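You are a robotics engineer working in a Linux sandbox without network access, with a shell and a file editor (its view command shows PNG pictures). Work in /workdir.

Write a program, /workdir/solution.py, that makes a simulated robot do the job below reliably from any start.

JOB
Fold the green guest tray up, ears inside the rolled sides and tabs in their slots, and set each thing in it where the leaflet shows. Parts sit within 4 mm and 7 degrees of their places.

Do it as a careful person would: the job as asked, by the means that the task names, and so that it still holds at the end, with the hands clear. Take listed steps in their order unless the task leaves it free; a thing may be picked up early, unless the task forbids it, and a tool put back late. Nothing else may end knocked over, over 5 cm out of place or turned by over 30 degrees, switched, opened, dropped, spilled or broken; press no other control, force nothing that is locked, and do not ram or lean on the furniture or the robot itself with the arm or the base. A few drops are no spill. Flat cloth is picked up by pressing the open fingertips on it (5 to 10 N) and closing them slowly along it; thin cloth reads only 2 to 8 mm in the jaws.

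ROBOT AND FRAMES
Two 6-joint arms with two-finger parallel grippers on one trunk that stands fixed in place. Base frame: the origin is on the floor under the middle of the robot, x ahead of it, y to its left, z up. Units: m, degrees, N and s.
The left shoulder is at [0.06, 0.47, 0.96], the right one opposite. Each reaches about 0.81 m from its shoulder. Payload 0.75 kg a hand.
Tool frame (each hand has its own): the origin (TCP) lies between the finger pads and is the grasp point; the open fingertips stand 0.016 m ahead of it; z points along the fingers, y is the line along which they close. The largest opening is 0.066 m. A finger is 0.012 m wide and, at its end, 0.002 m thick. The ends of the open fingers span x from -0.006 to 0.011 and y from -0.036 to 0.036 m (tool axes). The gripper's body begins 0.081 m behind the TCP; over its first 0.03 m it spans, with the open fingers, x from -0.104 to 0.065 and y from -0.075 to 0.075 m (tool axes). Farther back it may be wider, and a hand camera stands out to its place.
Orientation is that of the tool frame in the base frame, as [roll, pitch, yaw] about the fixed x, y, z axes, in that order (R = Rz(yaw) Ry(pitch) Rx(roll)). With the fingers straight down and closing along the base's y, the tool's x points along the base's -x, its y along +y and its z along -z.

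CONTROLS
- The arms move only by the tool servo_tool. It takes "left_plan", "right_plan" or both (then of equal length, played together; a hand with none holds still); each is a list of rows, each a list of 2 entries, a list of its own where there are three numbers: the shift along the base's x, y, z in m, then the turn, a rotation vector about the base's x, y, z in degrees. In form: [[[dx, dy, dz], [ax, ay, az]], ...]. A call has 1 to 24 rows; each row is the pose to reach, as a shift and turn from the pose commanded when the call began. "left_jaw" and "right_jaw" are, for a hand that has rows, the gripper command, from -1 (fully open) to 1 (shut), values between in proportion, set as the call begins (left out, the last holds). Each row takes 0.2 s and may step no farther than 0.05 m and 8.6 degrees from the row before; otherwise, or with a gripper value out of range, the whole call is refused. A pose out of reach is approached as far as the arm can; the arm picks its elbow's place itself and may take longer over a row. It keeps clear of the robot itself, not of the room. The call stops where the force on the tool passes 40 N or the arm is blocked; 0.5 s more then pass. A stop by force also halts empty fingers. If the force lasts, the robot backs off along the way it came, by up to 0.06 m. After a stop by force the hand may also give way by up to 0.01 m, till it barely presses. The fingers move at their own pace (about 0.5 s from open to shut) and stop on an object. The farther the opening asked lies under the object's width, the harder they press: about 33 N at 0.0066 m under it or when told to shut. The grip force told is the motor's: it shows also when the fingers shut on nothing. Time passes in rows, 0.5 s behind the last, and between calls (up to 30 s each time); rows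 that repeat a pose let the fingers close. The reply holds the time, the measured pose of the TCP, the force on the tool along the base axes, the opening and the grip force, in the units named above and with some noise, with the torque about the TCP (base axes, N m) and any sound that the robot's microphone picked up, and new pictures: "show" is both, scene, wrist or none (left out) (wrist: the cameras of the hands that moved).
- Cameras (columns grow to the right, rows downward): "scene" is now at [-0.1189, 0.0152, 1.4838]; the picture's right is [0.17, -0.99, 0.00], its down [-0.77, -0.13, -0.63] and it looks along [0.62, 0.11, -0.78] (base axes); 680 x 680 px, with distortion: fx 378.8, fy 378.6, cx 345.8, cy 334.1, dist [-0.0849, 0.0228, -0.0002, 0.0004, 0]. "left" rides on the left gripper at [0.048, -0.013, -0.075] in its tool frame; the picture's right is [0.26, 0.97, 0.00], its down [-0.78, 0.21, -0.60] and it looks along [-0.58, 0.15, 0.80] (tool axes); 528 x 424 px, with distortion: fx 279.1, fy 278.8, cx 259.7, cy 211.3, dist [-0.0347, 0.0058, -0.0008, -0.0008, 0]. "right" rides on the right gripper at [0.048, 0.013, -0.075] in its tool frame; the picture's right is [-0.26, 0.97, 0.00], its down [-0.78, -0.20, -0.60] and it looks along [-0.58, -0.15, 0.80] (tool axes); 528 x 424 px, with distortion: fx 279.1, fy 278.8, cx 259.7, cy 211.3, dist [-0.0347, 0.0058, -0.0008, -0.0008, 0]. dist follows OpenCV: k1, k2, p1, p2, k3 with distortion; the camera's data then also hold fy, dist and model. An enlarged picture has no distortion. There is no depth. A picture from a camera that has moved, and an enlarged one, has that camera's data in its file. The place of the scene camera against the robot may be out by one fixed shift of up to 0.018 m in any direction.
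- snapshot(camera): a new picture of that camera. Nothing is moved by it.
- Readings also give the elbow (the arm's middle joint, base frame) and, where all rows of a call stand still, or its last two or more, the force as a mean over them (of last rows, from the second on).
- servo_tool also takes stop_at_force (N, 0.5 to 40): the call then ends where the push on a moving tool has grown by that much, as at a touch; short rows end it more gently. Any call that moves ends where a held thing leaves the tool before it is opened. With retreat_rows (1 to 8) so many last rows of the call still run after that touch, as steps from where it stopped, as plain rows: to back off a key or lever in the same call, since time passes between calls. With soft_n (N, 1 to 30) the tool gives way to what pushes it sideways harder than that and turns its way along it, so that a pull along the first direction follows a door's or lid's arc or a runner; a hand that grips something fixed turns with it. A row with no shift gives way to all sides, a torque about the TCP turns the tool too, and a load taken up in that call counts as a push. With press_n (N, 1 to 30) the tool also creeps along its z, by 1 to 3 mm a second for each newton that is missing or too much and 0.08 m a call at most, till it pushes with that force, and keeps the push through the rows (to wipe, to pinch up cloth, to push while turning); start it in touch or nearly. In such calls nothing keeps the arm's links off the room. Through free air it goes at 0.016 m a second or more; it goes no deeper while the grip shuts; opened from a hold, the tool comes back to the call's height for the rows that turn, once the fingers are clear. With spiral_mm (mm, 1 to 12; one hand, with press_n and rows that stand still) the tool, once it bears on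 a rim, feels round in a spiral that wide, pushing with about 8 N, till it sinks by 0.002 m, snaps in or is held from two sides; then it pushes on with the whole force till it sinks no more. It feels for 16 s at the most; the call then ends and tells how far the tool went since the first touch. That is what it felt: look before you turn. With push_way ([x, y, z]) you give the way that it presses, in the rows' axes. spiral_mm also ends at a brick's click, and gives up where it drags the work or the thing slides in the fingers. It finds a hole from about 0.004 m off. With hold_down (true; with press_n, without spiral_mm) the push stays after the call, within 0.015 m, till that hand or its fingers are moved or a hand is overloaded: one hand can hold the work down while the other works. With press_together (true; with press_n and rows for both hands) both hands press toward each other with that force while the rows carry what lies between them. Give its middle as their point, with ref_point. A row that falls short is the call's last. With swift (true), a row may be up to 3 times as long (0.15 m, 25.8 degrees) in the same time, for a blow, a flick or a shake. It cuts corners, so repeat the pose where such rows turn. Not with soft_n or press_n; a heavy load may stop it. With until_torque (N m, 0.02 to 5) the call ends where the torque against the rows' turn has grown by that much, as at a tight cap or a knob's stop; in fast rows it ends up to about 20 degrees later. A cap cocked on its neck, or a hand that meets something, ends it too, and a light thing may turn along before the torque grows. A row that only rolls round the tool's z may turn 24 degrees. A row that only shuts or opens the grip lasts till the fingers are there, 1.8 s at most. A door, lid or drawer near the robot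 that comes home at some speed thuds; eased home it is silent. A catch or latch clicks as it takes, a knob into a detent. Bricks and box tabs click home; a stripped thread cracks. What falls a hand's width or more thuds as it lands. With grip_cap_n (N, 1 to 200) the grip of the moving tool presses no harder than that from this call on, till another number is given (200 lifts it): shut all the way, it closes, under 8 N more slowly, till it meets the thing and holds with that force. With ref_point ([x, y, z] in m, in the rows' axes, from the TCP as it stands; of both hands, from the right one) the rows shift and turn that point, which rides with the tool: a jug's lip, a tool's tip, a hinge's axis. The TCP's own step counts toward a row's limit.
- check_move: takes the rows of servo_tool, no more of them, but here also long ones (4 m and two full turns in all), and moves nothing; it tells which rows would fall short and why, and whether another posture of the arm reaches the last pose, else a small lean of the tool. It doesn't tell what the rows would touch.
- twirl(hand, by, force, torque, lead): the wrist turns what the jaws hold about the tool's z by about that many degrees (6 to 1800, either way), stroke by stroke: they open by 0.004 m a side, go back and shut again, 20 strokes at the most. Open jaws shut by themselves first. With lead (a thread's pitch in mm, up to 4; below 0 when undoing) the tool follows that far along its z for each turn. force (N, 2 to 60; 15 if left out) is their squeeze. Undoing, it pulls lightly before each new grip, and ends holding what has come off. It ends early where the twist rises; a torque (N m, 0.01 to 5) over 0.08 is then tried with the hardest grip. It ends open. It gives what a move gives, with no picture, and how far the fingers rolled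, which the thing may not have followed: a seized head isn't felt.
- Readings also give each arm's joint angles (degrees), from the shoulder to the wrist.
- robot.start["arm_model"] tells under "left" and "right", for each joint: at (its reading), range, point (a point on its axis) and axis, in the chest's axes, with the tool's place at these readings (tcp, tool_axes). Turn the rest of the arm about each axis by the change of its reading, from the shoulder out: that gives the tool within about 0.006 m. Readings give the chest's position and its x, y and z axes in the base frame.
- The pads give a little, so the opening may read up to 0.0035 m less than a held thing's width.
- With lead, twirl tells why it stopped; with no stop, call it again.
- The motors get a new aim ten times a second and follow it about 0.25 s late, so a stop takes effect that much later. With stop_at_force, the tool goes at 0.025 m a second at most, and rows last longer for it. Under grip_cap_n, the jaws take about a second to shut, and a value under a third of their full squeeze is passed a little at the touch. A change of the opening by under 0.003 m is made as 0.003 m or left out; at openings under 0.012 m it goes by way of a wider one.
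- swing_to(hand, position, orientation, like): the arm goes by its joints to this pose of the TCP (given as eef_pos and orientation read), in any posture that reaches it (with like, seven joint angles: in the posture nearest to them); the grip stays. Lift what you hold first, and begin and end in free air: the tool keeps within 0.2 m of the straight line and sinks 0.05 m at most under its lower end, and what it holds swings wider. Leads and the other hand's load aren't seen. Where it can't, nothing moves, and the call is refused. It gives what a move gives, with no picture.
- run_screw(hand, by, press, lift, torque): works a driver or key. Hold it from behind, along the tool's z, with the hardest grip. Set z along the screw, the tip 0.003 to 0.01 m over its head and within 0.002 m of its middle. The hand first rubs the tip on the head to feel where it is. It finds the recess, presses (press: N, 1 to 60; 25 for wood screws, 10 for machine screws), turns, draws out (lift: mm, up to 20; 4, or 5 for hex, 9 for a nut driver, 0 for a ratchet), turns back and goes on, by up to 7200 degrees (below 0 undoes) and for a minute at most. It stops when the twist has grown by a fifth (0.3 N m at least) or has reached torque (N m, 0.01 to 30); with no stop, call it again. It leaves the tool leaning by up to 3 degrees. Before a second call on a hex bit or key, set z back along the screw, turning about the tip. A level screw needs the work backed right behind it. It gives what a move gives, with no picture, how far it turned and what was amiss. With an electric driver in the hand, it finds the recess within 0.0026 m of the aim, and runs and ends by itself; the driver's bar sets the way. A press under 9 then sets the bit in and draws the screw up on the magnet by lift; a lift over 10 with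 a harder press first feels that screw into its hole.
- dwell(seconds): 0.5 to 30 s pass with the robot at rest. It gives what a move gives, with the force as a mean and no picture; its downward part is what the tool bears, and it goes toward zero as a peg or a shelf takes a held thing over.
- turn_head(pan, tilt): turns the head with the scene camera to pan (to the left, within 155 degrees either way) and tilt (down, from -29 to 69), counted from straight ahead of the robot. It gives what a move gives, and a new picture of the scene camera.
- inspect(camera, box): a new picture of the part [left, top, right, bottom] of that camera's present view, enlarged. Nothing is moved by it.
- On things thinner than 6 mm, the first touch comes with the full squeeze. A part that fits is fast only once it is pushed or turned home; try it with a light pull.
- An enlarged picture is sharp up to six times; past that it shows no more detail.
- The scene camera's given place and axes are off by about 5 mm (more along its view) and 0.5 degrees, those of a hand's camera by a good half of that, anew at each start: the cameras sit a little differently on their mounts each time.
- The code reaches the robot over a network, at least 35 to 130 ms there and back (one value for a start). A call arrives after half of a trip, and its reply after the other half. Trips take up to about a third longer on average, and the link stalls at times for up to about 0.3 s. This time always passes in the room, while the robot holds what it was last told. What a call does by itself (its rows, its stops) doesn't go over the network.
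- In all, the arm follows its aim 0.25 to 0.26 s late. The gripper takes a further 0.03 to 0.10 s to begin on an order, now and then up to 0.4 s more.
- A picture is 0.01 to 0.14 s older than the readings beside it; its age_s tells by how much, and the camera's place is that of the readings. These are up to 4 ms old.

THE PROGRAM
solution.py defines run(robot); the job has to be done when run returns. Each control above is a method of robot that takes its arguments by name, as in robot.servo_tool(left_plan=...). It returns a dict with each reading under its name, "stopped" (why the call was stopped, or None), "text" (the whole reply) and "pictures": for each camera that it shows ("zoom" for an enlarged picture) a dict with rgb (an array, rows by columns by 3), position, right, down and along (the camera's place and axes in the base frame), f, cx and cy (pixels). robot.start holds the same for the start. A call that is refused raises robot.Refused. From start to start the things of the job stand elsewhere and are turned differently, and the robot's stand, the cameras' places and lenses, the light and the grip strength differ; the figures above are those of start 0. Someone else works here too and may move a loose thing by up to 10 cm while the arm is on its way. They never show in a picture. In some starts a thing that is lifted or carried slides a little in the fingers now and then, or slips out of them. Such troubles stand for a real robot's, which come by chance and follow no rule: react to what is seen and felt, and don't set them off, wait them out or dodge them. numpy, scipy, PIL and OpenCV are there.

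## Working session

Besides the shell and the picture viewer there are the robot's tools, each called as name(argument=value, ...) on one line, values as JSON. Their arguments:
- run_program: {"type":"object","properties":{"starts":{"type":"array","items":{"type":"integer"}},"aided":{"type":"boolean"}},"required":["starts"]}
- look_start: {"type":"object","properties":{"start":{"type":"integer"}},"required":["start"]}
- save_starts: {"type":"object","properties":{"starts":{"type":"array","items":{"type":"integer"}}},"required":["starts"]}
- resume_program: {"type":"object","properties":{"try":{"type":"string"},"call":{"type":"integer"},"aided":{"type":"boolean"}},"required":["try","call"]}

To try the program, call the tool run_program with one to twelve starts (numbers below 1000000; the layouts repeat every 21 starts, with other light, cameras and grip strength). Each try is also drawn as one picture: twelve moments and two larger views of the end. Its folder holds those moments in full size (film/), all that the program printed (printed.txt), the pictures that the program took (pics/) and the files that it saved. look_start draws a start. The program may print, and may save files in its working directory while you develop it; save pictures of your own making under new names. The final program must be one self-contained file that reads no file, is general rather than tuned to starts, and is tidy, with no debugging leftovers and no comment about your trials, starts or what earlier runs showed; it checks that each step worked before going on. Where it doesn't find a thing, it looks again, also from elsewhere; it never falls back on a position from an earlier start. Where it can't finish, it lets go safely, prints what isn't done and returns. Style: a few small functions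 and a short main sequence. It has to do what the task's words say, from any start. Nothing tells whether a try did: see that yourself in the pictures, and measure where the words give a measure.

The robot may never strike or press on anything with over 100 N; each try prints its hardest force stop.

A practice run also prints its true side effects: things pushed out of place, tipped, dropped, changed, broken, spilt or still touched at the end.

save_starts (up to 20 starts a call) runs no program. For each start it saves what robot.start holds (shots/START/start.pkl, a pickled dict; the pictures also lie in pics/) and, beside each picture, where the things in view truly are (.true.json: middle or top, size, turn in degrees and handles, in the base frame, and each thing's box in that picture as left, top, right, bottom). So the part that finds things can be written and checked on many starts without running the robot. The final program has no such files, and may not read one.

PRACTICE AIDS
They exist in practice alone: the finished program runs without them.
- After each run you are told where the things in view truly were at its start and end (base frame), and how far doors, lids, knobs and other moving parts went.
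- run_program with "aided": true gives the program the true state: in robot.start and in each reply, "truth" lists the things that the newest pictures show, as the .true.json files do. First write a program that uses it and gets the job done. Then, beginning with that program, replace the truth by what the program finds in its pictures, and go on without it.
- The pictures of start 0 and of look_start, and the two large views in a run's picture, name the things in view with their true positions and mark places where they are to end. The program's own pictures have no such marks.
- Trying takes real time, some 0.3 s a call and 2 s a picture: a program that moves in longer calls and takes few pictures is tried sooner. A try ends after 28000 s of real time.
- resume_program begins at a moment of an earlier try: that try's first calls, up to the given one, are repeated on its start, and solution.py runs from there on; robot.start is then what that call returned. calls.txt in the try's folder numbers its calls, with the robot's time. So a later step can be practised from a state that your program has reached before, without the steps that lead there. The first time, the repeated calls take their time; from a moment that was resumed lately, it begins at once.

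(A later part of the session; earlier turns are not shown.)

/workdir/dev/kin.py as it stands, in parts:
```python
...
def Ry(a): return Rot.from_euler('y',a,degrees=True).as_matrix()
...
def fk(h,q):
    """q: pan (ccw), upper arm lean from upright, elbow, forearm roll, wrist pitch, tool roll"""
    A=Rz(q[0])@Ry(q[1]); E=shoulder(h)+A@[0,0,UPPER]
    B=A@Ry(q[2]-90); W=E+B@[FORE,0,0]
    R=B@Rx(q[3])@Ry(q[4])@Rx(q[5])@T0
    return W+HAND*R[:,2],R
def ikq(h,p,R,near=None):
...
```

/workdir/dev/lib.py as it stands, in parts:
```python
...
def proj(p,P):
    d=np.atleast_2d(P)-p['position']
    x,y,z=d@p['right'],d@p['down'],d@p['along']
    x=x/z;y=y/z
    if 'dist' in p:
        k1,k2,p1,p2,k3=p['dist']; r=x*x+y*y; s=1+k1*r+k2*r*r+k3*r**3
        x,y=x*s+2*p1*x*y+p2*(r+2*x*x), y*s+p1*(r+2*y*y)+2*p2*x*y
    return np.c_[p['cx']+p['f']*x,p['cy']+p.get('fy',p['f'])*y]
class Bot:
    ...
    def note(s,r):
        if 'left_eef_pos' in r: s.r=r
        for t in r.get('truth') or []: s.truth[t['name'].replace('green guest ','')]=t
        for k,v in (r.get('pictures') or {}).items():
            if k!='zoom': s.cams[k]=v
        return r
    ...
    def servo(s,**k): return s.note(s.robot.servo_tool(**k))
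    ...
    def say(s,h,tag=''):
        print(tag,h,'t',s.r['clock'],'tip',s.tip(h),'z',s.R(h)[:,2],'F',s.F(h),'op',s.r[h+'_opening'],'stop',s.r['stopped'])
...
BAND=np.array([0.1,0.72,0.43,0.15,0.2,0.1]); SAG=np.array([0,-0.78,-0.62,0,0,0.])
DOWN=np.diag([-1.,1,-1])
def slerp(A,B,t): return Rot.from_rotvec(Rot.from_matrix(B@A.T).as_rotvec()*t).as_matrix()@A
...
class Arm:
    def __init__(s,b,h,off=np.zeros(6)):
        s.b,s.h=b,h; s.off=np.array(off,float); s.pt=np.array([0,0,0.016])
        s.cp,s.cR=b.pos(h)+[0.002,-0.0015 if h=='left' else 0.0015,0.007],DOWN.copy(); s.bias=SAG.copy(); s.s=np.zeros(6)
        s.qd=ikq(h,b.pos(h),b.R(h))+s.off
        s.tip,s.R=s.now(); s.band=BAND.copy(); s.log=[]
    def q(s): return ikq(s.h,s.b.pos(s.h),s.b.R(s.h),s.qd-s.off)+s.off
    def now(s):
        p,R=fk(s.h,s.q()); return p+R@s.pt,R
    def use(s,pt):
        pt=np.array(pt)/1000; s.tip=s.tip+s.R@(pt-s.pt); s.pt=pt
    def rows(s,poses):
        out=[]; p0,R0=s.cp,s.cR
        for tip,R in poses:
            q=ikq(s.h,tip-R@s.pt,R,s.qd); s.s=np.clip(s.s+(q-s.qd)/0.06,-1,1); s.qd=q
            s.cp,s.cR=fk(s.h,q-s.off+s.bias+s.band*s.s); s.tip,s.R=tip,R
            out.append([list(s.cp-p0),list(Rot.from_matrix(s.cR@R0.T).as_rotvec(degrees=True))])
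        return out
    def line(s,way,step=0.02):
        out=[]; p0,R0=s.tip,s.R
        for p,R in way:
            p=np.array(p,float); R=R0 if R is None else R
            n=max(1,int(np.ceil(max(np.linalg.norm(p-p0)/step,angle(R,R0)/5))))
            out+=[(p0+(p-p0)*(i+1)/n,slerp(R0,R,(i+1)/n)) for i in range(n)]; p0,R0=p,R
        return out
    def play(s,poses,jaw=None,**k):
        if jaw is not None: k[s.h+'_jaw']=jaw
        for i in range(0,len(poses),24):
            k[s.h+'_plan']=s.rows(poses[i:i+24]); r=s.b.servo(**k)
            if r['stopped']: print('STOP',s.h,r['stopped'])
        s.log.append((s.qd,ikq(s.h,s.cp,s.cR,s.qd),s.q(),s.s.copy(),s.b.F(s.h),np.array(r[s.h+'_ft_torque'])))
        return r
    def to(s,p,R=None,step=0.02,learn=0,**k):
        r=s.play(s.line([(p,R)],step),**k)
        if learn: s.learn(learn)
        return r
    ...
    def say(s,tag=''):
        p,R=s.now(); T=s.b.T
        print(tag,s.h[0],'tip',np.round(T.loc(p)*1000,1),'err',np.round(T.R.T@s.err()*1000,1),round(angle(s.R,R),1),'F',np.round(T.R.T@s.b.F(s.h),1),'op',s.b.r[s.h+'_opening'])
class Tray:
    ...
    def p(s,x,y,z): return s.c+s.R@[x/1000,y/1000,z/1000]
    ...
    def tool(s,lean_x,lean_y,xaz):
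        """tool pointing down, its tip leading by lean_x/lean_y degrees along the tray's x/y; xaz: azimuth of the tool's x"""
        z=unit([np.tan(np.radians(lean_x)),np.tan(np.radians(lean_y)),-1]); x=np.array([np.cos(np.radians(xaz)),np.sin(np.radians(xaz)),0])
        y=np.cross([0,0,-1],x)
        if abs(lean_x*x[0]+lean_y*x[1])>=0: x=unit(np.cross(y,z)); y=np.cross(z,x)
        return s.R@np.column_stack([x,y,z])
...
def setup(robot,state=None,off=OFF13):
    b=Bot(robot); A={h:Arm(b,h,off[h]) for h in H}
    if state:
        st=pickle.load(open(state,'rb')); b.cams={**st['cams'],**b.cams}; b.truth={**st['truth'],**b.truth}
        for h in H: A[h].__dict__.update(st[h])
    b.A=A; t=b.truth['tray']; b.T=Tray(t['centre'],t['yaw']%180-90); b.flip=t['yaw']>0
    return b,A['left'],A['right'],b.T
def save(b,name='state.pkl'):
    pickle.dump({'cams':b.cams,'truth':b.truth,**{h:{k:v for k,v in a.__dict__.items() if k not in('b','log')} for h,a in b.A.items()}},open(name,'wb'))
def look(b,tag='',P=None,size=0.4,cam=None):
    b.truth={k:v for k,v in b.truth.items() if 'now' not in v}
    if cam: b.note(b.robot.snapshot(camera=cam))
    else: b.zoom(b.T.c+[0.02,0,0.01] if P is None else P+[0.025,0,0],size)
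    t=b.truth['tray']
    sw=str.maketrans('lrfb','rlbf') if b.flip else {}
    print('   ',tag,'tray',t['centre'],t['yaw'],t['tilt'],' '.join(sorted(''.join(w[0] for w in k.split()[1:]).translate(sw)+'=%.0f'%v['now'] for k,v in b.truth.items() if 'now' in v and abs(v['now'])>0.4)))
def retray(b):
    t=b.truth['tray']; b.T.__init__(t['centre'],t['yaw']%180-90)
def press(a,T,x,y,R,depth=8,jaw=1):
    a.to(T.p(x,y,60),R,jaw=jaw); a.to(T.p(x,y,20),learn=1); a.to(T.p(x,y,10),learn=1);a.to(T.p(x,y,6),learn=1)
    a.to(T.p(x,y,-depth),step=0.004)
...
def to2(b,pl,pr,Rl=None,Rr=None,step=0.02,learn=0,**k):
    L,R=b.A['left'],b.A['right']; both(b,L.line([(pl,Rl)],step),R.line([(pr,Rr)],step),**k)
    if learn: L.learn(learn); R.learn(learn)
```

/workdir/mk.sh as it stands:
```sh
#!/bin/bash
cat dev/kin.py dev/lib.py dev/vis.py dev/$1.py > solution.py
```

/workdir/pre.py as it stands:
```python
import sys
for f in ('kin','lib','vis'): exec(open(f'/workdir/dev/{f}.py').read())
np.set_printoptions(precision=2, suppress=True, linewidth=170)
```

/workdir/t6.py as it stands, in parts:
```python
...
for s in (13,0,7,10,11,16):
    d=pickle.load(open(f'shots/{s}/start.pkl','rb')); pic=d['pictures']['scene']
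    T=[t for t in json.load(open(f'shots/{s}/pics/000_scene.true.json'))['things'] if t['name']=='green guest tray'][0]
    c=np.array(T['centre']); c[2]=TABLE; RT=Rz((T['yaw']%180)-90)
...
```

View /workdir/pics/m.png

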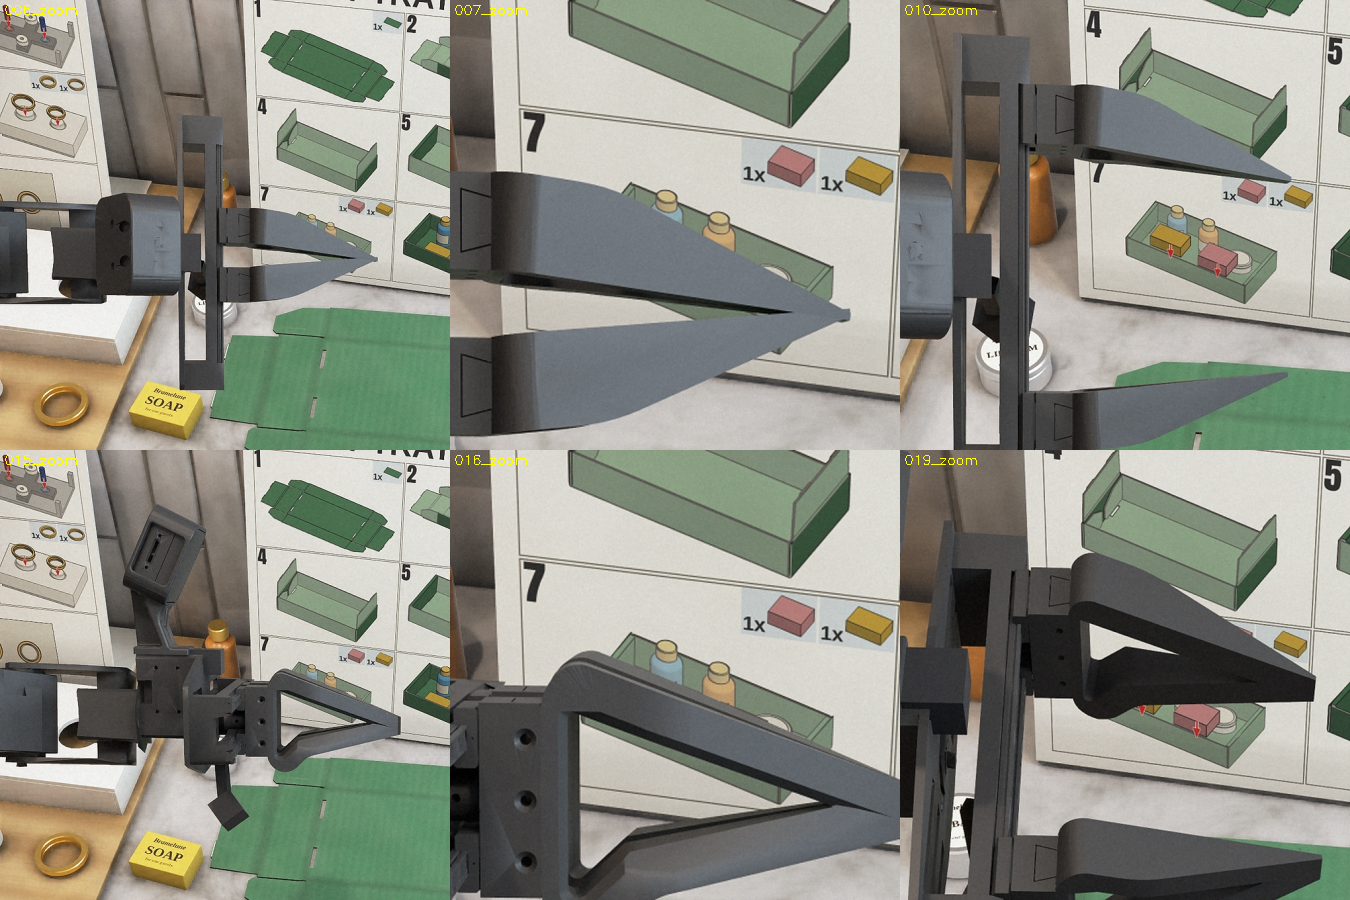

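```bash
cd /workdir && cat > t7.py <<'E'
exec(open('pre.py').read())
import json,glob
out=[]
for s in range(20):
    st=pickle.load(open(f'shots/{s}/start.pkl','rb')); p=st['pictures']['scene']
    th=json.load(open(glob.glob(f'shots/{s}/pics/*scene*true.json')[0]))['things']; th={t['name']:t for t in th}
    t=th['green guest tray']; c=np.array(t['centre'])
    k=500; X,Y=np.meshgrid(0.75-np.arange(290)/k,c[1]+0.45-np.arange(430)/k,indexing='ij')
    uv=proj(p,np.c_[X.ravel(),Y.ravel(),np.full(X.size,0.74)]).reshape(290,430,2).astype(np.float32)
    im=cv2.remap(np.ascontiguousarray(p['rgb'][...,::-1]),uv[...,0],uv[...,1],cv2.INTER_CUBIC)
    f=lambda q:(int((c[1]+0.45-q[1])*k),int((0.75-q[0])*k))
    for n,col in (('mouthwash',(255,100,0)),('hand lotion',(0,140,255)),('guest soap',(0,255,255)),('cotton pad box',(200,150,255)),('lip balm tin',(255,255,255))):
        if n in th: cv2.circle(im,f(th[n]['centre']),int(th[n]['size'][0]*k/2),col,2)
    for x in (0.2475,0.2975,0.3475): cv2.line(im,(0,f((x,0))[1]),(12,f((x,0))[1]),(0,0,255),1)
    cv2.putText(im,f'{s} y={c[1]:.2f}',(4,14),0,0.5,(0,0,255),2); out.append(im)
cv2.imwrite('pics/m.png',np.vstack([np.hstack(out[i:i+4]) for i in range(0,20,4)]))
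E
python3 t7.py
```

```text
(no output)
```

View /workdir/pics/m.png

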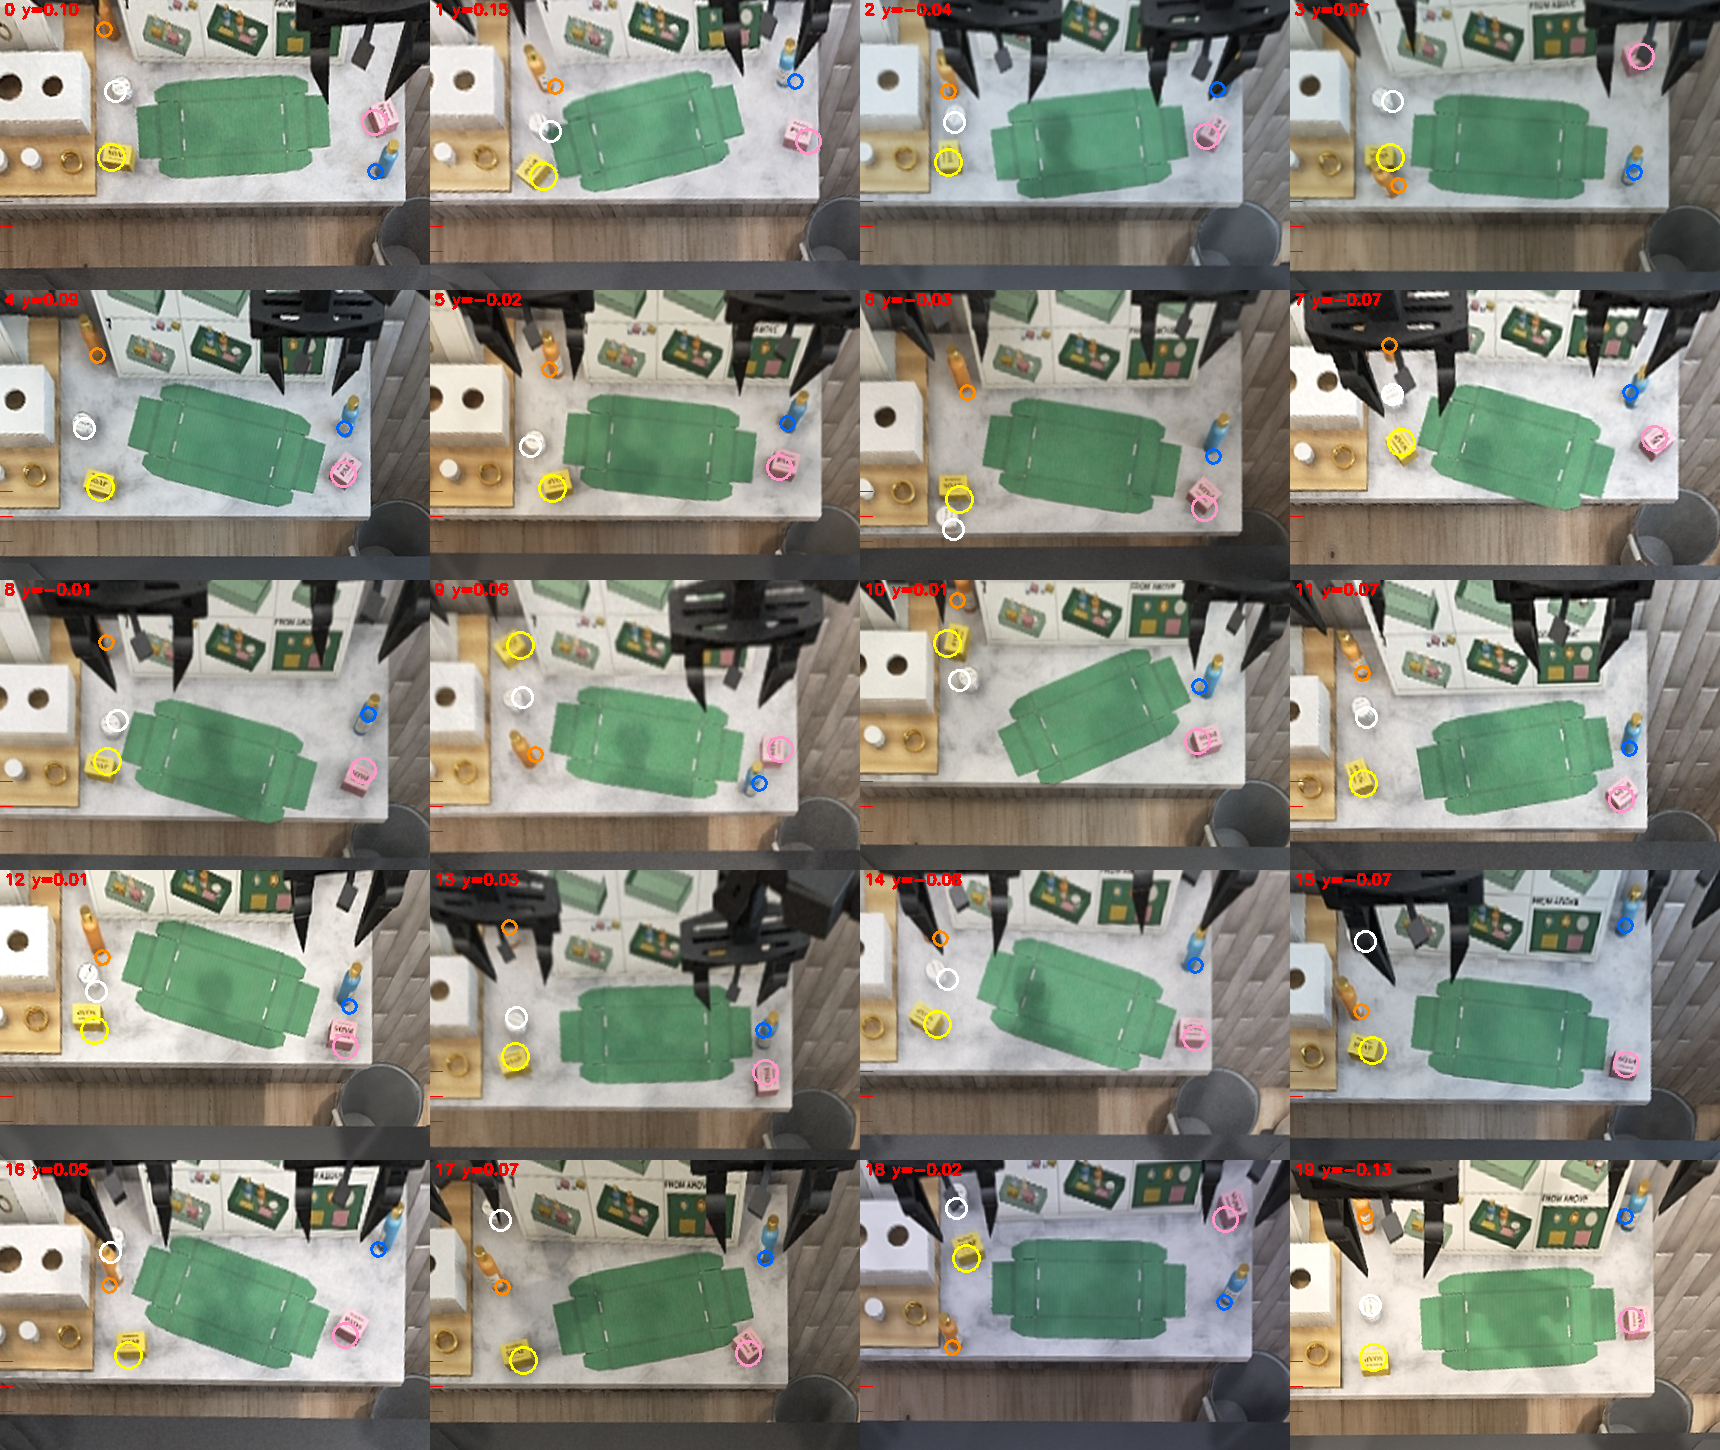

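```bash
cd /workdir && cat >> dev/lib.py <<'E'
from scipy.spatial import cKDTree
def slab(lo,hi,lo2=None,hi2=None,step=7):
    """surface points of a box (or a frustum along z whose far end has the x,y range lo2,hi2), mm"""
    lo,hi=np.array(lo,float),np.array(hi,float); n=np.maximum(2,np.ceil((hi-lo)/step).astype(int)+1)
    if lo2 is not None: n[:2]=np.maximum(n[:2],np.ceil((np.array(hi2)-lo2)/step).astype(int)+1)
    g=np.stack(np.meshgrid(*[np.linspace(0,1,k) for k in n],indexing='ij'),-1).reshape(-1,3); g=g[((g==0)|(g==1)).any(1)]
    P=lo+g*(hi-lo)
    if lo2 is not None: P[:,:2]=P[:,:2]*g[:,2:]+(lo2+g[:,:2]*(np.array(hi2)-lo2))*(1-g[:,2:])
    return P
BODY=np.vstack([slab([-22,-76,-98],[26,76,-70]),slab([26,-25,-90],[65,25,-66]),slab([-122,-24,-140],[-66,24,-92]),slab([-66,-20,-132],[-20,20,-112]),slab([-44,-30,-230],[26,30,-98])])
FING=np.vstack([slab([-3,0,-50],[8,2,16],[-28,6],[28,26],3),slab([-22,7,-70],[22,27,-50])])
def cloud(opening,p=None,R=None):
    f=FING+[0,opening*500,0]; P=np.vstack([f,f*[1,-1,1],BODY])/1000
    return P if p is None else p+P@R.T
def gap(P,Q): return cKDTree(P).query(Q)[0].min()
def handgap(b):
    c=[cloud(b.r[h+'_opening'],a.tip-a.R@a.pt,a.R) for h,a in b.A.items()]; return round(gap(*c)*1000)
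E
cat > dev/e10.py <<'E'
def run(robot):
    b,L,R,T=setup(robot,'/workdir/runs/018_start13/state.pkl'); y=70
    print('gap',handgap(b))
    L.to(T.p(-110,y,50),T.tool(15,-25,90)); R.to(T.p(-20,-25,30)); look(b); retray(b)
    press(R,T,0,-10,T.tool(-5,42,-90),8); R.say(); look(b); retray(b)
    L.to(T.p(-110,y,20),learn=1); L.to(T.p(-108,y,6),learn=1)
    for x,z in ((-80,8),(-62,18),(-48,20),(-38,20),(-30,20),(-22,20)):
        L.to(T.p(x,y,z),step=0.007); L.say(); print('gap',handgap(b)); look(b,'held',cam='left')
        L.to(T.p(x-30,y,z-3),step=0.01); look(b,'free',cam='left')
    b.note(robot.dwell(seconds=10)); look(b,'free 10',cam='left')
    look(b)
    save(b)
E
./mk.sh e10; tail -1 runs/018*/calls.txt
```

```text
60 61.3 s inspect
```

resume_program(try="018_start13", call=60, aided=true)

```text
start 13: the program ran to its end; ended at 104 s after 38 calls; force stops 0; side effects: guest is still touched; picture: runs/019_start13/film.png
truly, at the start (base frame, m): green guest tray middle [0.446, 0.026, 0.741], turned 92.0 degrees; mouthwash middle [0.43, -0.191, 0.776], turned -98.0 degrees; hand lotion middle [0.634, 0.318, 0.776], turned -48.0 degrees; guest soap middle [0.378, 0.306, 0.751], turned -73.0 degrees; cotton pad box middle [0.346, -0.195, 0.752], turned -174.0 degrees; lip balm tin middle [0.456, 0.304, 0.75], turned -111.0 degrees; green guest tray left back ear middle [0.374, -0.104, 0.741], turned to 0.0 degrees (shut 90.0, open 0.0); green guest tray right back ear middle [0.366, 0.151, 0.741], turned to 0.0 degrees (shut 90.0, open 0.0); green guest tray left outer wall middle [0.45, -0.101, 0.741], turned to 0.0 degrees (shut 90.0, open 0.0); green guest tray right inner wall middle [0.44, 0.199, 0.741], turned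 to -0.0 degrees (shut 90.0, open 0.0); green guest tray left wall top middle [0.451, -0.124, 0.741], turned to -0.0 degrees (shut 90.0, open 0.0); green guest tray right wall top middle [0.441, 0.176, 0.741], turned to -0.0 degrees (shut 90.0, open 0.0); green guest tray back wall middle [0.369, 0.023, 0.741], turned to -0.0 degrees (shut 90.0, open 0.0); green guest tray left inner wall middle [0.451, -0.147, 0.741], turned to -0.0 degrees (shut 90.0, open 0.0); green guest tray right outer wall middle [0.442, 0.153, 0.741], turned to 0.0 degrees (shut 90.0, open 0.0); green guest tray right front ear middle [0.517, 0.156, 0.741], turned to 0.0 degrees (shut 90.0, open 0.0)
truly, at the end (base frame, m): green guest tray middle [0.431, 0.018, 0.741], turned 80.0 degrees; mouthwash middle [0.429, -0.195, 0.776], turned -94.0 degrees; hand lotion middle [0.634, 0.318, 0.776], turned -48.0 degrees; guest soap middle [0.378, 0.306, 0.751], turned -73.0 degrees; cotton pad box middle [0.344, -0.197, 0.752], turned -174.0 degrees; lip balm tin middle [0.456, 0.304, 0.75], turned -111.0 degrees; green guest tray right back ear middle [0.38, 0.157, 0.746], turned to 0.5 degrees (shut 90.0, open 0.0); green guest tray back wall middle [0.356, 0.032, 0.746], turned to 15.1 degrees (shut 90.0, open 0.0); green guest tray right outer wall middle [0.454, 0.143, 0.741], turned to 0.1 degrees (shut 90.0, open 0.0); green guest tray front wall middle [0.507, 0.005, 0.741], turned to 0.5 degrees (shut 90.0, open 0.0); green guest tray right wall top middle [0.458, 0.166, 0.741], turned to -0.1 degrees (shut 90.0, open 0.0); green guest tray left outer wall middle [0.409, -0.106, 0.741], turned to 0.1 degrees (shut 90.0, open 0.0); green guest tray right inner wall middle [0.462, 0.189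, 0.741], turned to 0.0 degrees (shut 90.0, open 0.0); green guest tray left back ear middle [0.335, -0.094, 0.746], turned to 0.6 degrees (shut 90.0, open 0.0); green guest tray left wall top middle [0.405, -0.129, 0.741], turned to 0.0 degrees (shut 90.0, open 0.0); green guest tray left front ear middle [0.483, -0.12, 0.741], turned to 0.5 degrees (shut 90.0, open 0.0)
truly, parts that move: green guest tray left back ear turns from 90 (shut) to 0 (open) degrees: 0 at the start, 0 to 0.6 on the way, 0.6 at the end; green guest tray right back ear turns from 90 (shut) to 0 (open) degrees: 0 at the start, 0 to 0.5 on the way, 0.5 at the end; green guest tray left outer wall turns from 90 (shut) to 0 (open) degrees: 0 at the start, 0 to 0.8 on the way, 0.1 at the end; green guest tray right inner wall turns from 90 (shut) to 0 (open) degrees: -0 at the start, -0 to -0 on the way, 0 at the end; green guest tray left wall top turns from 90 (shut) to 0 (open) degrees: -0 at the start, -0 to -0 on the way, 0 at the end; green guest tray right wall top turns from 90 (shut) to 0 (open) degrees: -0 at the start, -0.1 to -0 on the way, -0.1 at the end; green guest tray back wall turns from 90 (shut) to 0 (open) degrees: -0 at the start, -0 to 45.9 on the way, 15.1 at the end; green guest tray left inner wall turns from 90 (shut) to 0 (open) degrees: -0 at the start, -0.1 to -0 on the way, -0 at the end
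gap 1
     tray [0.41, 0.022, 0.741] 89.0 0 bw=1 fw=20 lbe=0 lfe=0 rbe=0 rfe=1 row=0
 r tip [ 3.4 -7.9  4.8] err [ 3.4  2.1 12.8] 1.4 F [-5.6 -8.  14.9] op 0.0
     tray [0.41, 0.023, 0.741] 89.0 0 bw=1 fw=20 lbe=0 lfe=0 rbe=0 rfe=1 row=0
 l tip [-94.2  65.8   5.4] err [-14.2  -4.2  -2.6] 2.4 F [-11.5   6.8   5.4] op 0.0659
gap 34
    held tray [0.411, 0.023, 0.741] 89.0 0 bw=1 fw=23 lbe=0 lfe=0 rbe=0 rfe=1
    free tray [0.411, 0.023, 0.741] 89.0 0 bw=0 fw=20 lbe=0 lfe=0 rbe=0 rfe=1
 l tip [-76.2  65.1  15.9] err [-14.2  -4.9  -2.1] 2.6 F [-9.7  5.1  2.3] op 0.0659
gap 23
    held tray [0.418, 0.022, 0.741] 86.0 0 bw=0 fw=43 lfe=0 rbe=0 rfe=1 row=1
    free tray [0.418, 0.022, 0.741] 86.0 0 bw=0 fw=20 lfe=0 rbe=0 rfe=1 row=1
 l tip [-55.5  67.3  18.8] err [-7.5 -2.7 -1.2] 1.1 F [-4.5  3.3  3.2] op 0.0659
gap 19
    held tray [0.431, 0.018, 0.741] 80.0 0 bw=0 fw=16 lfe=0 rbe=0 rfe=1
    free tray [0.431, 0.018, 0.741] 80.0 0 bw=0 fw=16 lfe=0 rbe=0 rfe=1
 l tip [-37.7  71.1  20. ] err [ 0.3  1.1 -0. ] 0.3 F [-5.9  5.   1.8] op 0.0659
gap 16
    held tray [0.431, 0.018, 0.741] 80.0 0 bw=0 fw=16 lfe=0 rbe=0 rfe=1
    free tray [0.431, 0.018, 0.741] 80.0 0 bw=0 fw=15 lfe=0 rbe=0 rfe=1
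 l tip [-29.6  71.8  19.9] err [ 0.4  1.8 -0.1] 0.5 F [-6.1  4.8  2.5] op 0.0659
gap 14
    held tray [0.431, 0.018, 0.741] 80.0 0 bw=0 fw=15 lfe=0 rbe=0 rfe=1
    free tray [0.431, 0.018, 0.741] 80.0 0 bw=0 fw=15 lfe=0 rbe=0 rfe=1
 l tip [-21.4  71.7  19.7] err [ 0.6  1.7 -0.3] 0.5 F [-5.6  4.4  1.9] op 0.0659
gap 13
    held tray [0.431, 0.018, 0.741] 80.0 0 bw=0 fw=15 lfe=0 rbe=0 rfe=1
    free tray [0.431, 0.018, 0.741] 80.0 0 bw=0 fw=15 lfe=0 rbe=0 rfe=1
    free 10 tray [0.431, 0.018, 0.741] 80.0 0 bw=0 fw=15 lfe=0 rbe=0 rfe=1
     tray [0.431, 0.018, 0.741] 80.0 0 bw=0 fw=15 lfe=0 rbe=0 rfe=1
```

```bash
cd /workdir && ls runs/*/out.pkl; cat > t8.py <<'E'
exec(open('pre.py').read())
import glob
out=pickle.load(open([f for f in sorted(glob.glob('runs/*start13/out.pkl'))][0],'rb'))[0]
def jac(h,q):
    p,R=fk(h,q); J=[]
    for i in range(6):
        d=np.zeros(6); d[i]=0.01; p2,R2=fk(h,q+d); J.append(np.r_[p2-p,Rot.from_matrix(R2@R.T).as_rotvec()]/np.radians(0.01))
    return np.array(J).T
for hh in H:
    X=[];Y=[]
    for h,r,(qd,qc,q,s,F,Tq) in out:
        if h!=hh: continue
        X.append(np.radians((qc-q+180)%360-180)); Y.append(-jac(h,q).T@np.r_[F,Tq])
    X,Y=np.array(X),np.array(Y)
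    for j in range(6):
        A=np.c_[X[:,j],np.ones(len(X))]; c,res=np.linalg.lstsq(A,Y[:,j],rcond=None)[:2]
        print(hh,j,c,'rms',np.std(A@c-Y[:,j]).round(3),'std',Y[:,j].std().round(3),np.degrees(X[:,j].std()).round(3))
E
python3 t8.py
```

```text
runs/005_start0/out.pkl
runs/006_start13/out.pkl
runs/007_start13/out.pklTraceback (most recent call last):
  File "/workdir/t8.py", line 11, in <module>
    for h,r,(qd,qc,q,s,F,Tq) in out:
        ^^^^^^^^^^^^^^^^^^^^
ValueError: too many values to unpack (expected 3)
```

```bash
cd /workdir && sed -i "s#start13/out.pkl'))\]\[0\]#start13/out.pkl'))][-1]#" t8.py && python3 t8.py
```

```text
left 0 [29.04  0.06] rms 0.493 std 0.5 0.167
left 1 [32.46 -0.12] rms 0.563 std 0.658 0.602
left 2 [253.92  -1.18] rms 0.929 std 1.882 0.369
left 3 [ 2.83 -0.05] rms 0.173 std 0.184 1.269
left 4 [-29.44  -0.85] rms 1.061 std 1.074 0.326
left 5 [-1.28 -0.02] rms 0.058 std 0.065 1.353
right 0 [53.22 -0.15] rms 0.506 std 0.518 0.119
right 1 [19.92 -0.4 ] rms 0.706 std 0.755 0.772
right 2 [183.75  -1.96] rms 1.632 std 2.445 0.568
right 3 [-0.13 -0.08] rms 0.126 std 0.126 0.946
right 4 [-79.87  -2.32] rms 1.448 std 1.553 0.403
right 5 [0.16 0.01] rms 0.044 std 0.045 0.998
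```

```bash
cd /workdir && cat >> t8.py <<'E'
print('---')
for mode in ('pos','full0.0','full0.02','full0.05','full0.1','full0.2'):
  for hh in H:
    A=[];Y=[]
    for h,r,(qd,qc,q,s,F,Tq) in out:
        if h!=hh: continue
        dq=np.radians((qc-q+180)%360-180); J=jac(h,q)
        if mode=='pos': M=np.linalg.pinv(J[:3].T)
        else:
            l=float(mode[4:]); M=(np.linalg.inv(J@J.T+l*l*np.eye(6))@J)[:3]
        A.append(np.c_[-M*dq,M[:,1:3]]); Y.append(F)
    A=np.vstack(A);Y=np.concatenate(Y); c=np.linalg.lstsq(A,Y,rcond=None)[0]
    print(mode,hh,c,'rms',np.std(A@c-Y).round(2),Y.std().round(2))
for h,r,(qd,qc,q,s,F,Tq) in out[:22]: print((qc-q+180)%360-180,s,F,Tq)
E
python3 t8.py | sed -n '/---/,$p'
```

```text
---
pos left [-9.44e-01  7.53e+01  2.99e+02  8.75e+00  8.61e+01 -3.97e+12  2.80e-01  8.34e-01] rms 1.97 4.27
pos right [182.02  84.68 308.69 184.81 246.85   0.     1.64  -0.93] rms 2.56 5.5
full0.0 left [ 24.22 103.06 126.1    6.37 -13.95  -5.95  -0.6    0.44] rms 1.71 4.27
full0.0 right [122.18 116.84  63.01  44.89 -38.9  -33.41  -1.36   0.17] rms 3.12 5.5
full0.02 left [ 24.35 103.67 128.85   6.65 -13.65  -6.03  -0.59   0.46] rms 1.7 4.27
full0.02 right [119.66 117.24  65.03  46.09 -37.93 -33.75  -1.33   0.22] rms 3.14 5.5
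full0.05 left [ 24.52 106.69 143.06   7.59 -11.98  -6.23  -0.56   0.57] rms 1.7 4.27
full0.05 right [108.76 119.61  75.14  50.8  -32.34 -34.19  -1.17   0.48] rms 3.21 5.5
full0.1 left [ 22.95 116.53 191.43   7.42  -6.25  -5.68  -0.48   0.91] rms 1.71 4.27
full0.1 right [ 86.02 129.18 108.63  60.84 -14.88 -32.25  -0.69   1.29] rms 3.32 5.5
full0.2 left [ 19.86 153.27 366.48   0.97   9.81  -4.52  -0.37   1.96] rms 1.8 4.27
full0.2 right [ 38.07 168.07 236.03  72.36  29.97 -19.04   0.34   3.64] rms 3.43 5.5
[-0.16  0.52 -0.52  1.79 -0.87 -1.89] [-1.  1. -1.  1. -1.  1.] [-4.   6.   2.3] [ 0.14 -0.01  0.2 ]
[ 0.07 -1.17  0.61 -1.09 -0.57  0.87] [ 1. -1.  1. -1.  1. -1.] [ 7.5 -3.3 -3. ] [ 0.07  0.03 -0.15]
[-0.34  0.09 -0.11  2.35 -0.9  -2.55] [-1.  1. -1.  1. -1. -1.] [-4.1  6.3  1.6] [0.07 0.07 0.09]
[-0.27 -1.01  0.39  1.82 -0.69 -2.23] [-1. -1.  1.  1. -1.  1.] [ 3.2 -6.9 -3.7] [ 0.08 -0.09 -0.02]
[ 0.06 -0.15  0.16 -0.54 -0.92  0.36] [ 1.  1. -1. -1.  1.  1.] [-5.8  4.7 -0.9] [-0.01 -0.21  0.04]
[-0.26  0.36  0.23 -0.6  -1.22  0.4 ] [-1.  1.  1.  1. -1. -1.] [-0.9  0.5  1.9] [-0.01  0.13  0.04]
[-0.16 -1.11  0.69  0.36 -1.19 -0.25] [-1. -1.  1.  1. -1. -1.] [ 6.6 -5.2 -1.5] [0.09 0.2  0.02]
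[-0.21  0.03 -0.3  -0.19 -0.46  0.23] [-1.  1. -1. -1.  1.  1.] [-6.5  6.1 -0.1] [-0.14 -0.16  0.02]
[-0.12 -0.37  0.52  3.15 -0.71 -3.37] [-1. -1.  1.  1.  1. -1.] [ 4.5 -5.8 -1.9] [-0.05  0.02  0.02]
[ 0.18  0.04 -0.43 -0.22 -0.6  -0.07] [ 1.  1. -1. -1.  1.  1.] [-7.1  7.8  0.1] [-0.08 -0.14 -0.02]
[-0.01 -1.5   0.58  0.11 -1.16 -0.41] [ 1.   -1.    1.   -0.87 -1.    1.  ] [ 6.2 -7.2 -2.1] [ 0.17  0.1  -0.04]
[-0.32 -0.72  0.8   3.68 -1.11 -4.22] [ 1. -1.  1.  1. -1. -1.] [ 3.9 -5.7 -2.3] [0.12 0.11 0.17]
[-0.07  0.59 -0.03  0.38 -1.58 -0.65] [ 1.  1. -1. -1.  1.  1.] [-4.   2.2  1.8] [ 0.03 -0.06 -0.04]
[-0.35 -0.07  0.08  0.04 -0.95 -0.79] [-1.  1. -1.  1.  1. -1.] [-6.   4.8  1. ] [-0.06 -0.21 -0.03]
[-0.25  0.04  0.11  0.   -1.07 -0.13] [-1.  1. -1.  1.  1. -1.] [-5.4  6.6 -0.9] [-0.22 -0.12  0.05]
[ 0.04  0.44 -0.17 -1.03 -0.36  0.86] [ 1.  1. -1. -1.  1.  1.] [-3.5  1.9  2.5] [ 0.08 -0.05 -0.05]
[-0.36 -0.99 -0.2   0.06 -0.8  -0.25] [-1. -1. -1.  1.  1. -1.] [ 0.3  0.1 -5.1] [-0.13 -0.13  0.08]
[ 0.02  0.12  0.05 -0.08 -1.41 -0.05] [ 1.  1. -1.  1. -1.  1.] [-4.5  3.1  1.9] [0.02 0.25 0.02]
[-0.51  0.38 -0.25  1.38 -0.24 -2.2 ] [-1.  1. -1.  1.  1. -1.] [-2.5  6.   1.1] [-0.14 -0.01 -0.04]
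[-0.12  0.11  0.01  1.46 -0.78 -1.88] [ 1.  1. -1. -1. -1.  1.] [-4.2  6.1  1.1] [ 0.06 -0.05  0.02]
[-0.05  0.13 -0.17 -0.08 -0.71 -0.02] [ 1.  1. -1. -1.  1.  1.] [-5.   6.  -0.6] [-0.09 -0.22 -0.04]
[-0.13  0.21  0.47  1.24 -1.06 -1.45] [ 1.  1.  1.  1. -1.  1.] [ 0.7 -1.4  2.3] [0.13 0.18 0.06]
```

```bash
cd /workdir && cat >> dev/lib.py <<'E'
def jac(h,q):
    p,R=fk(h,q); J=[]
    for i in range(6):
        d=np.zeros(6); d[i]=0.01; p2,R2=fk(h,q+d); J.append(np.r_[p2-p,Rot.from_matrix(R2@R.T).as_rotvec()]/np.radians(0.01))
    return np.array(J).T
E
cat > dev/e11.py <<'E'
def run(robot):
    b,L,R,T=setup(robot); rng=np.random.default_rng(0); out=[]
    to2(b,T.p(0,75,60),T.p(0,-75,60),T.tool(0,-35,90),T.tool(0,35,-90),left_jaw=1,right_jaw=1)
    def cmd(a,q):
        p,Rm=fk(a.h,q); row=[list(p-a.cp),list(Rot.from_matrix(Rm@a.cR.T).as_rotvec(degrees=True))]; a.cp,a.cR=p,Rm
        return [row]*4
    R.to(T.p(0,-150,100))
    q0=ikq('left',L.cp,L.cR,L.qd)
    for i in range(40):
        q=q0+rng.uniform(-1,1,6)*[0.4,0.9,0.6,0.6,0.6,0.6]
        r=b.servo(left_plan=cmd(L,q)); out.append(('free',q,L.q()-L.off,b.F('left'),np.array(r['left_ft_torque'])))
    b.servo(left_plan=cmd(L,q0))
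    press(L,T,0,60,L.R,10); q0=ikq('left',L.cp,L.cR,L.qd)
    for i in range(30):
        q=q0+rng.uniform(-1,1,6)*[1.5,0.5,0.5,2,1,1]
        r=b.servo(left_plan=cmd(L,q)); out.append(('stuck',q,L.q()-L.off,b.F('left'),np.array(r['left_ft_torque'])))
    pickle.dump(out,open('out.pkl','wb'))
E
./mk.sh e11
```

```text
(no output)
```

run_program(starts=[13], aided=true)

```text
start 13: the program ran to its end; ended at 112 s after 78 calls; force stops 0; side effects: guest is still touched; picture: runs/020_start13/film.png
truly, at the start (base frame, m): green guest tray middle [0.446, 0.026, 0.741], turned 92.0 degrees; mouthwash middle [0.43, -0.191, 0.776], turned -98.0 degrees; hand lotion middle [0.634, 0.318, 0.776], turned -48.0 degrees; guest soap middle [0.378, 0.306, 0.751], turned -73.0 degrees; cotton pad box middle [0.346, -0.195, 0.752], turned -174.0 degrees; lip balm tin middle [0.456, 0.304, 0.75], turned -111.0 degrees; green guest tray left back ear middle [0.374, -0.104, 0.741], turned to 0.0 degrees (shut 90.0, open 0.0); green guest tray right back ear middle [0.366, 0.151, 0.741], turned to 0.0 degrees (shut 90.0, open 0.0); green guest tray left outer wall middle [0.45, -0.101, 0.741], turned to 0.0 degrees (shut 90.0, open 0.0); green guest tray right inner wall middle [0.44, 0.199, 0.741], turned to -0.0 degrees (shut 90.0, open 0.0); green guest tray left wall top middle [0.451, -0.124, 0.741], turned to -0.0 degrees (shut 90.0, open 0.0); green guest tray right wall top middle [0.441, 0.176, 0.741], turned to -0.0 degrees (shut 90.0, open 0.0); green guest tray back wall middle [0.369, 0.023, 0.741], turned to -0.0 degrees (shut 90.0, open 0.0); green guest tray left inner wall middle [0.451, -0.147, 0.741], turned to -0.0 degrees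 (shut 90.0, open 0.0); green guest tray right outer wall middle [0.442, 0.153, 0.741], turned to 0.0 degrees (shut 90.0, open 0.0); green guest tray right front ear middle [0.517, 0.156, 0.741], turned to 0.0 degrees (shut 90.0, open 0.0)
truly, at the end (base frame, m): green guest tray middle [0.455, 0.019, 0.741], turned 92.0 degrees; mouthwash middle [0.431, -0.193, 0.776], turned -98.0 degrees; hand lotion middle [0.634, 0.318, 0.776], turned -48.0 degrees; guest soap middle [0.378, 0.306, 0.751], turned -73.0 degrees; cotton pad box middle [0.346, -0.195, 0.752], turned -174.0 degrees; lip balm tin middle [0.456, 0.304, 0.75], turned -111.0 degrees; green guest tray right outer wall middle [0.451, 0.146, 0.741], turned to 0.4 degrees (shut 90.0, open 0.0); green guest tray right wall top middle [0.451, 0.169, 0.741], turned to -0.0 degrees (shut 90.0, open 0.0); green guest tray right front ear middle [0.527, 0.149, 0.741], turned to 0.0 degrees (shut 90.0, open 0.0); green guest tray right back ear middle [0.376, 0.144, 0.741], turned to 0.0 degrees (shut 90.0, open 0.0); green guest tray front wall middle [0.532, 0.022, 0.741], turned to 0.3 degrees (shut 90.0, open 0.0); green guest tray back wall middle [0.378, 0.017, 0.741], turned to 0.5 degrees (shut 90.0, open 0.0); green guest tray right inner wall middle [0.45, 0.192, 0.741], turned to -0.0 degrees (shut 90.0, open 0.0); green guest tray left wall top middle [0.46, -0.131, 0.741], turned to 0.4 degrees (shut 90.0, open 0.0); green guest tray left inner wall middle [0.461, -0.154, 0.742], turned to 0.3 degrees (shut 90.0, open 0.0); green guest tray left outer wall middle [0.46, -0.108, 0.741], turned to 0.2 degrees (shut 90.0, open 0.0)
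truly, parts that move: green guest tray left back ear turns from 90 (shut) to 0 (open) degrees: 0 at the start, 0 to 0 on the way, 0 at the end; green guest tray right back ear turns from 90 (shut) to 0 (open) degrees: 0 at the start, 0 to 0 on the way, 0 at the end; green guest tray left outer wall turns from 90 (shut) to 0 (open) degrees: 0 at the start, 0 to 0.9 on the way, 0.2 at the end; green guest tray right inner wall turns from 90 (shut) to 0 (open) degrees: -0 at the start, -0 to -0 on the way, -0 at the end; green guest tray left wall top turns from 90 (shut) to 0 (open) degrees: -0 at the start, -0 to 0.4 on the way, 0.4 at the end; green guest tray right wall top turns from 90 (shut) to 0 (open) degrees: -0 at the start, -0 to -0 on the way, -0 at the end; green guest tray back wall turns from 90 (shut) to 0 (open) degrees: -0 at the start, -0 to 0.5 on the way, 0.5 at the end; green guest tray left inner wall turns from 90 (shut) to 0 (open) degrees: -0 at the start, -0 to 0.3 on the way, 0.3 at the end
```

```bash
cd /workdir && cat > t9.py <<'E'
exec(open('pre.py').read())
import glob
out=pickle.load(open(glob.glob('runs/020*/out.pkl')[0],'rb'))
for tag in ('free','stuck'):
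    o=[x for x in out if x[0]==tag]
    D=np.array([np.radians(x[1]-x[2]) for x in o]); W=np.array([np.r_[x[3],x[4]] for x in o]); J=jac('left',o[0][2])
    A=np.c_[D,np.ones(len(D))]; M=np.linalg.lstsq(A,W,rcond=None)[0]
    print(tag,'rms',np.std(A@M-W,0)); print(M.T); print('J^T M'); print(-J.T@M.T)
    print('dq mean',np.degrees(D.mean(0)),'min',np.degrees(D.min(0)),'max',np.degrees(D.max(0)))
print(J); print(o[0][2])
E
python3 t9.py
```

```text
free rms [1.27 0.85 0.55 0.05 0.08 0.08]
[[  67.72 -236.59  416.32  276.85   11.42    6.35    0.34]
 [-128.35  139.88 -276.71 -143.29  -60.24   32.11   -0.25]
 [ -19.96  251.56   -2.2     1.06  -72.65    7.4     3.58]
 [   3.71   -1.51    0.12   -7.21    1.87   -6.94   -0.06]
 [  -2.89    0.99   -8.99   18.46  -25.92   12.62   -0.02]
 [  -7.92    0.35    6.83   -8.08   22.69   -3.55    0.04]]
J^T M
[[ 33.77  30.66 -49.38 -36.23  -3.16 -11.39  -0.06]
 [  7.24  94.68  75.07  31.49 -11.59  -4.68   1.98]
 [ 38.24 -19.02 181.17  96.89  13.31  -8.81   1.28]
 [  3.04   4.08  32.27  24.52   3.03   5.01   0.35]
 [  8.39 -45.54  87.53  31.49  35.61 -10.82   0.07]
 [ -8.22   0.96  -0.1    5.27   2.     5.27   0.02]]
dq mean [-0.06 -0.95 -0.75  0.36  0.09 -0.79] min [-0.37 -1.94 -1.52 -0.37 -0.19 -1.5 ] max [ 0.27 -0.08 -0.24  0.94  0.56 -0.32]
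stuck rms [1.43 0.8  1.21 0.05 0.07 0.08]
[[ -31.87 -144.72  475.43 -105.72  176.45 -205.15   -1.18]
 [-137.53  153.17 -378.71  -16.23 -198.66  133.29    2.19]
 [ -36.16  497.55  -73.96   25.73 -328.36   -4.83    7.44]
 [   0.67    4.52   -8.38   -9.65    1.45  -10.51    0.03]
 [  -2.93   -1.17    5.36    4.38  -27.65    1.96   -0.12]
 [   0.51   -2.46   -8.83   10.4    15.89   10.69    0.02]]
J^T M
[[  66.42   -3.62  -20.8    36.23   -3.73   14.1    -0.44]
 [  -7.78  228.33   78.3     0.33 -105.83  -46.14    3.69]
 [  10.06   67.5   202.74  -19.9    21.56  -87.67    1.44]
 [   6.93   11.83   38.74   15.15   -1.45   -1.83    0.23]
 [  -9.02  -29.34   65.13  -20.85   61.96  -31.1    -0.15]
 [  -1.44   -2.98   -3.08   11.56   -4.51   10.38   -0.06]]
dq mean [ 0.49  1.04  0.18  1.32 -0.29 -0.6 ] min [-0.89  0.48 -0.58  0.36 -0.97 -1.37] max [1.67 1.7  0.86 1.91 0.66 0.1 ]
[[ 0.38 -0.16 -0.31 -0.02 -0.19  0.  ]
 [ 0.4   0.11  0.21  0.08 -0.04  0.  ]
 [ 0.   -0.54 -0.29 -0.07  0.02  0.  ]
 [ 0.    0.56  0.56  0.59 -0.23  0.07]
 [ 0.    0.83  0.83 -0.39  0.76 -0.61]
 [ 1.   -0.    0.   -0.71 -0.61 -0.79]]
[-33.84  55.15  79.97 -59.84  32.81 100.2 ]
```

```bash
cd /workdir && python3 - <<'E'
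s=open('dev/lib.py').read()
s=s.replace("s.tip,s.R=s.now(); s.band=BAND.copy(); s.log=[]","s.tip,s.R=s.now(); s.band=BAND.copy(); s.log=[]; s.f=np.zeros(3); s.f0=np.zeros(3); s.qf=s.qd")
s=s.replace("""        for tip,R in poses:
            q=ikq(s.h,tip-R@s.pt,R,s.qd); s.s=np.clip(s.s+(q-s.qd)/0.06,-1,1); s.qd=q
            s.cp,s.cR=fk(s.h,q-s.off+s.bias+s.band*s.s); s.tip,s.R=tip,R
            out.append([list(s.cp-p0),list(Rot.from_matrix(s.cR@R0.T).as_rotvec(degrees=True))])
""","""        for i,(tip,R) in enumerate(poses):
            s.qd=ikq(s.h,tip-R@s.pt,R,s.qd); f=s.f0+(s.f-s.f0)*(i+1)/len(poses)
            q=s.qd+np.degrees(jac(s.h,s.qd).T@np.r_[f,np.cross(R@s.pt,f)]/STIFF)
            s.s=np.clip(s.s+(q-s.qf)/0.06,-1,1); s.qf=q
            s.cp,s.cR=fk(s.h,q-s.off+s.bias+s.band*s.s); s.tip,s.R=tip,R
            out.append([list(s.cp-p0),list(Rot.from_matrix(s.cR@R0.T).as_rotvec(degrees=True))])
        s.f0=s.f
""")
s=s.replace("DOWN=np.diag","STIFF=np.array([43,265,227,10,37,10.4])\nDOWN=np.diag")
s=s.replace("""    def to(s,p,R=None,step=0.02,learn=0,**k):
        r=s.play(s.line([(p,R)],step),**k)""","""    def push(s,f,n=3,**k):
        s.f=s.b.T.R@np.array(f,float); return s.play([(s.tip,s.R)]*n,**k)
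    def to(s,p,R=None,step=0.02,learn=0,f=None,**k):
        if f is not None: s.f=s.b.T.R@np.array(f,float)
        r=s.play(s.line([(p,R)],step),**k)""")
open('dev/lib.py','w').write(s)
E
cat > dev/e12.py <<'E'
def run(robot):
    b,L,R,T=setup(robot); y=30
    R.to(T.p(0,-200,150))
    def tool(t,lean=30): return T.R@Ry(-t)@T.R.T@T.tool(0,-lean,90)
    print(tool(10)[:,2], T.R.T@tool(0)[:,1])
    L.use([8,33,16])
    L.to(T.p(-37,y,50),tool(2.2),jaw=-1)
    for z in (20,10,6): L.to(T.p(-37,y,z),learn=1)
    L.to(T.p(-37,y,1.6),step=0.004); L.say(); L.push([0,0,-12]); L.say(); look(b,cam='left')
    L.push([0,0,-12],n=6,jaw=1,grip_cap_n=8); L.say(); print(b.r['left_grip_force']); look(b,cam='left')
    for t in (-5,-10,-15,-20,-30):
        g=b.r['left_opening']*1000; tip=L.tip; L.use([8,g/2,16])
        L.to(tip,tool(t)); L.say(t); print(b.r['left_grip_force']); look(b,cam='left')
    save(b)
E
./mk.sh e12
```

```text
(no output)
```

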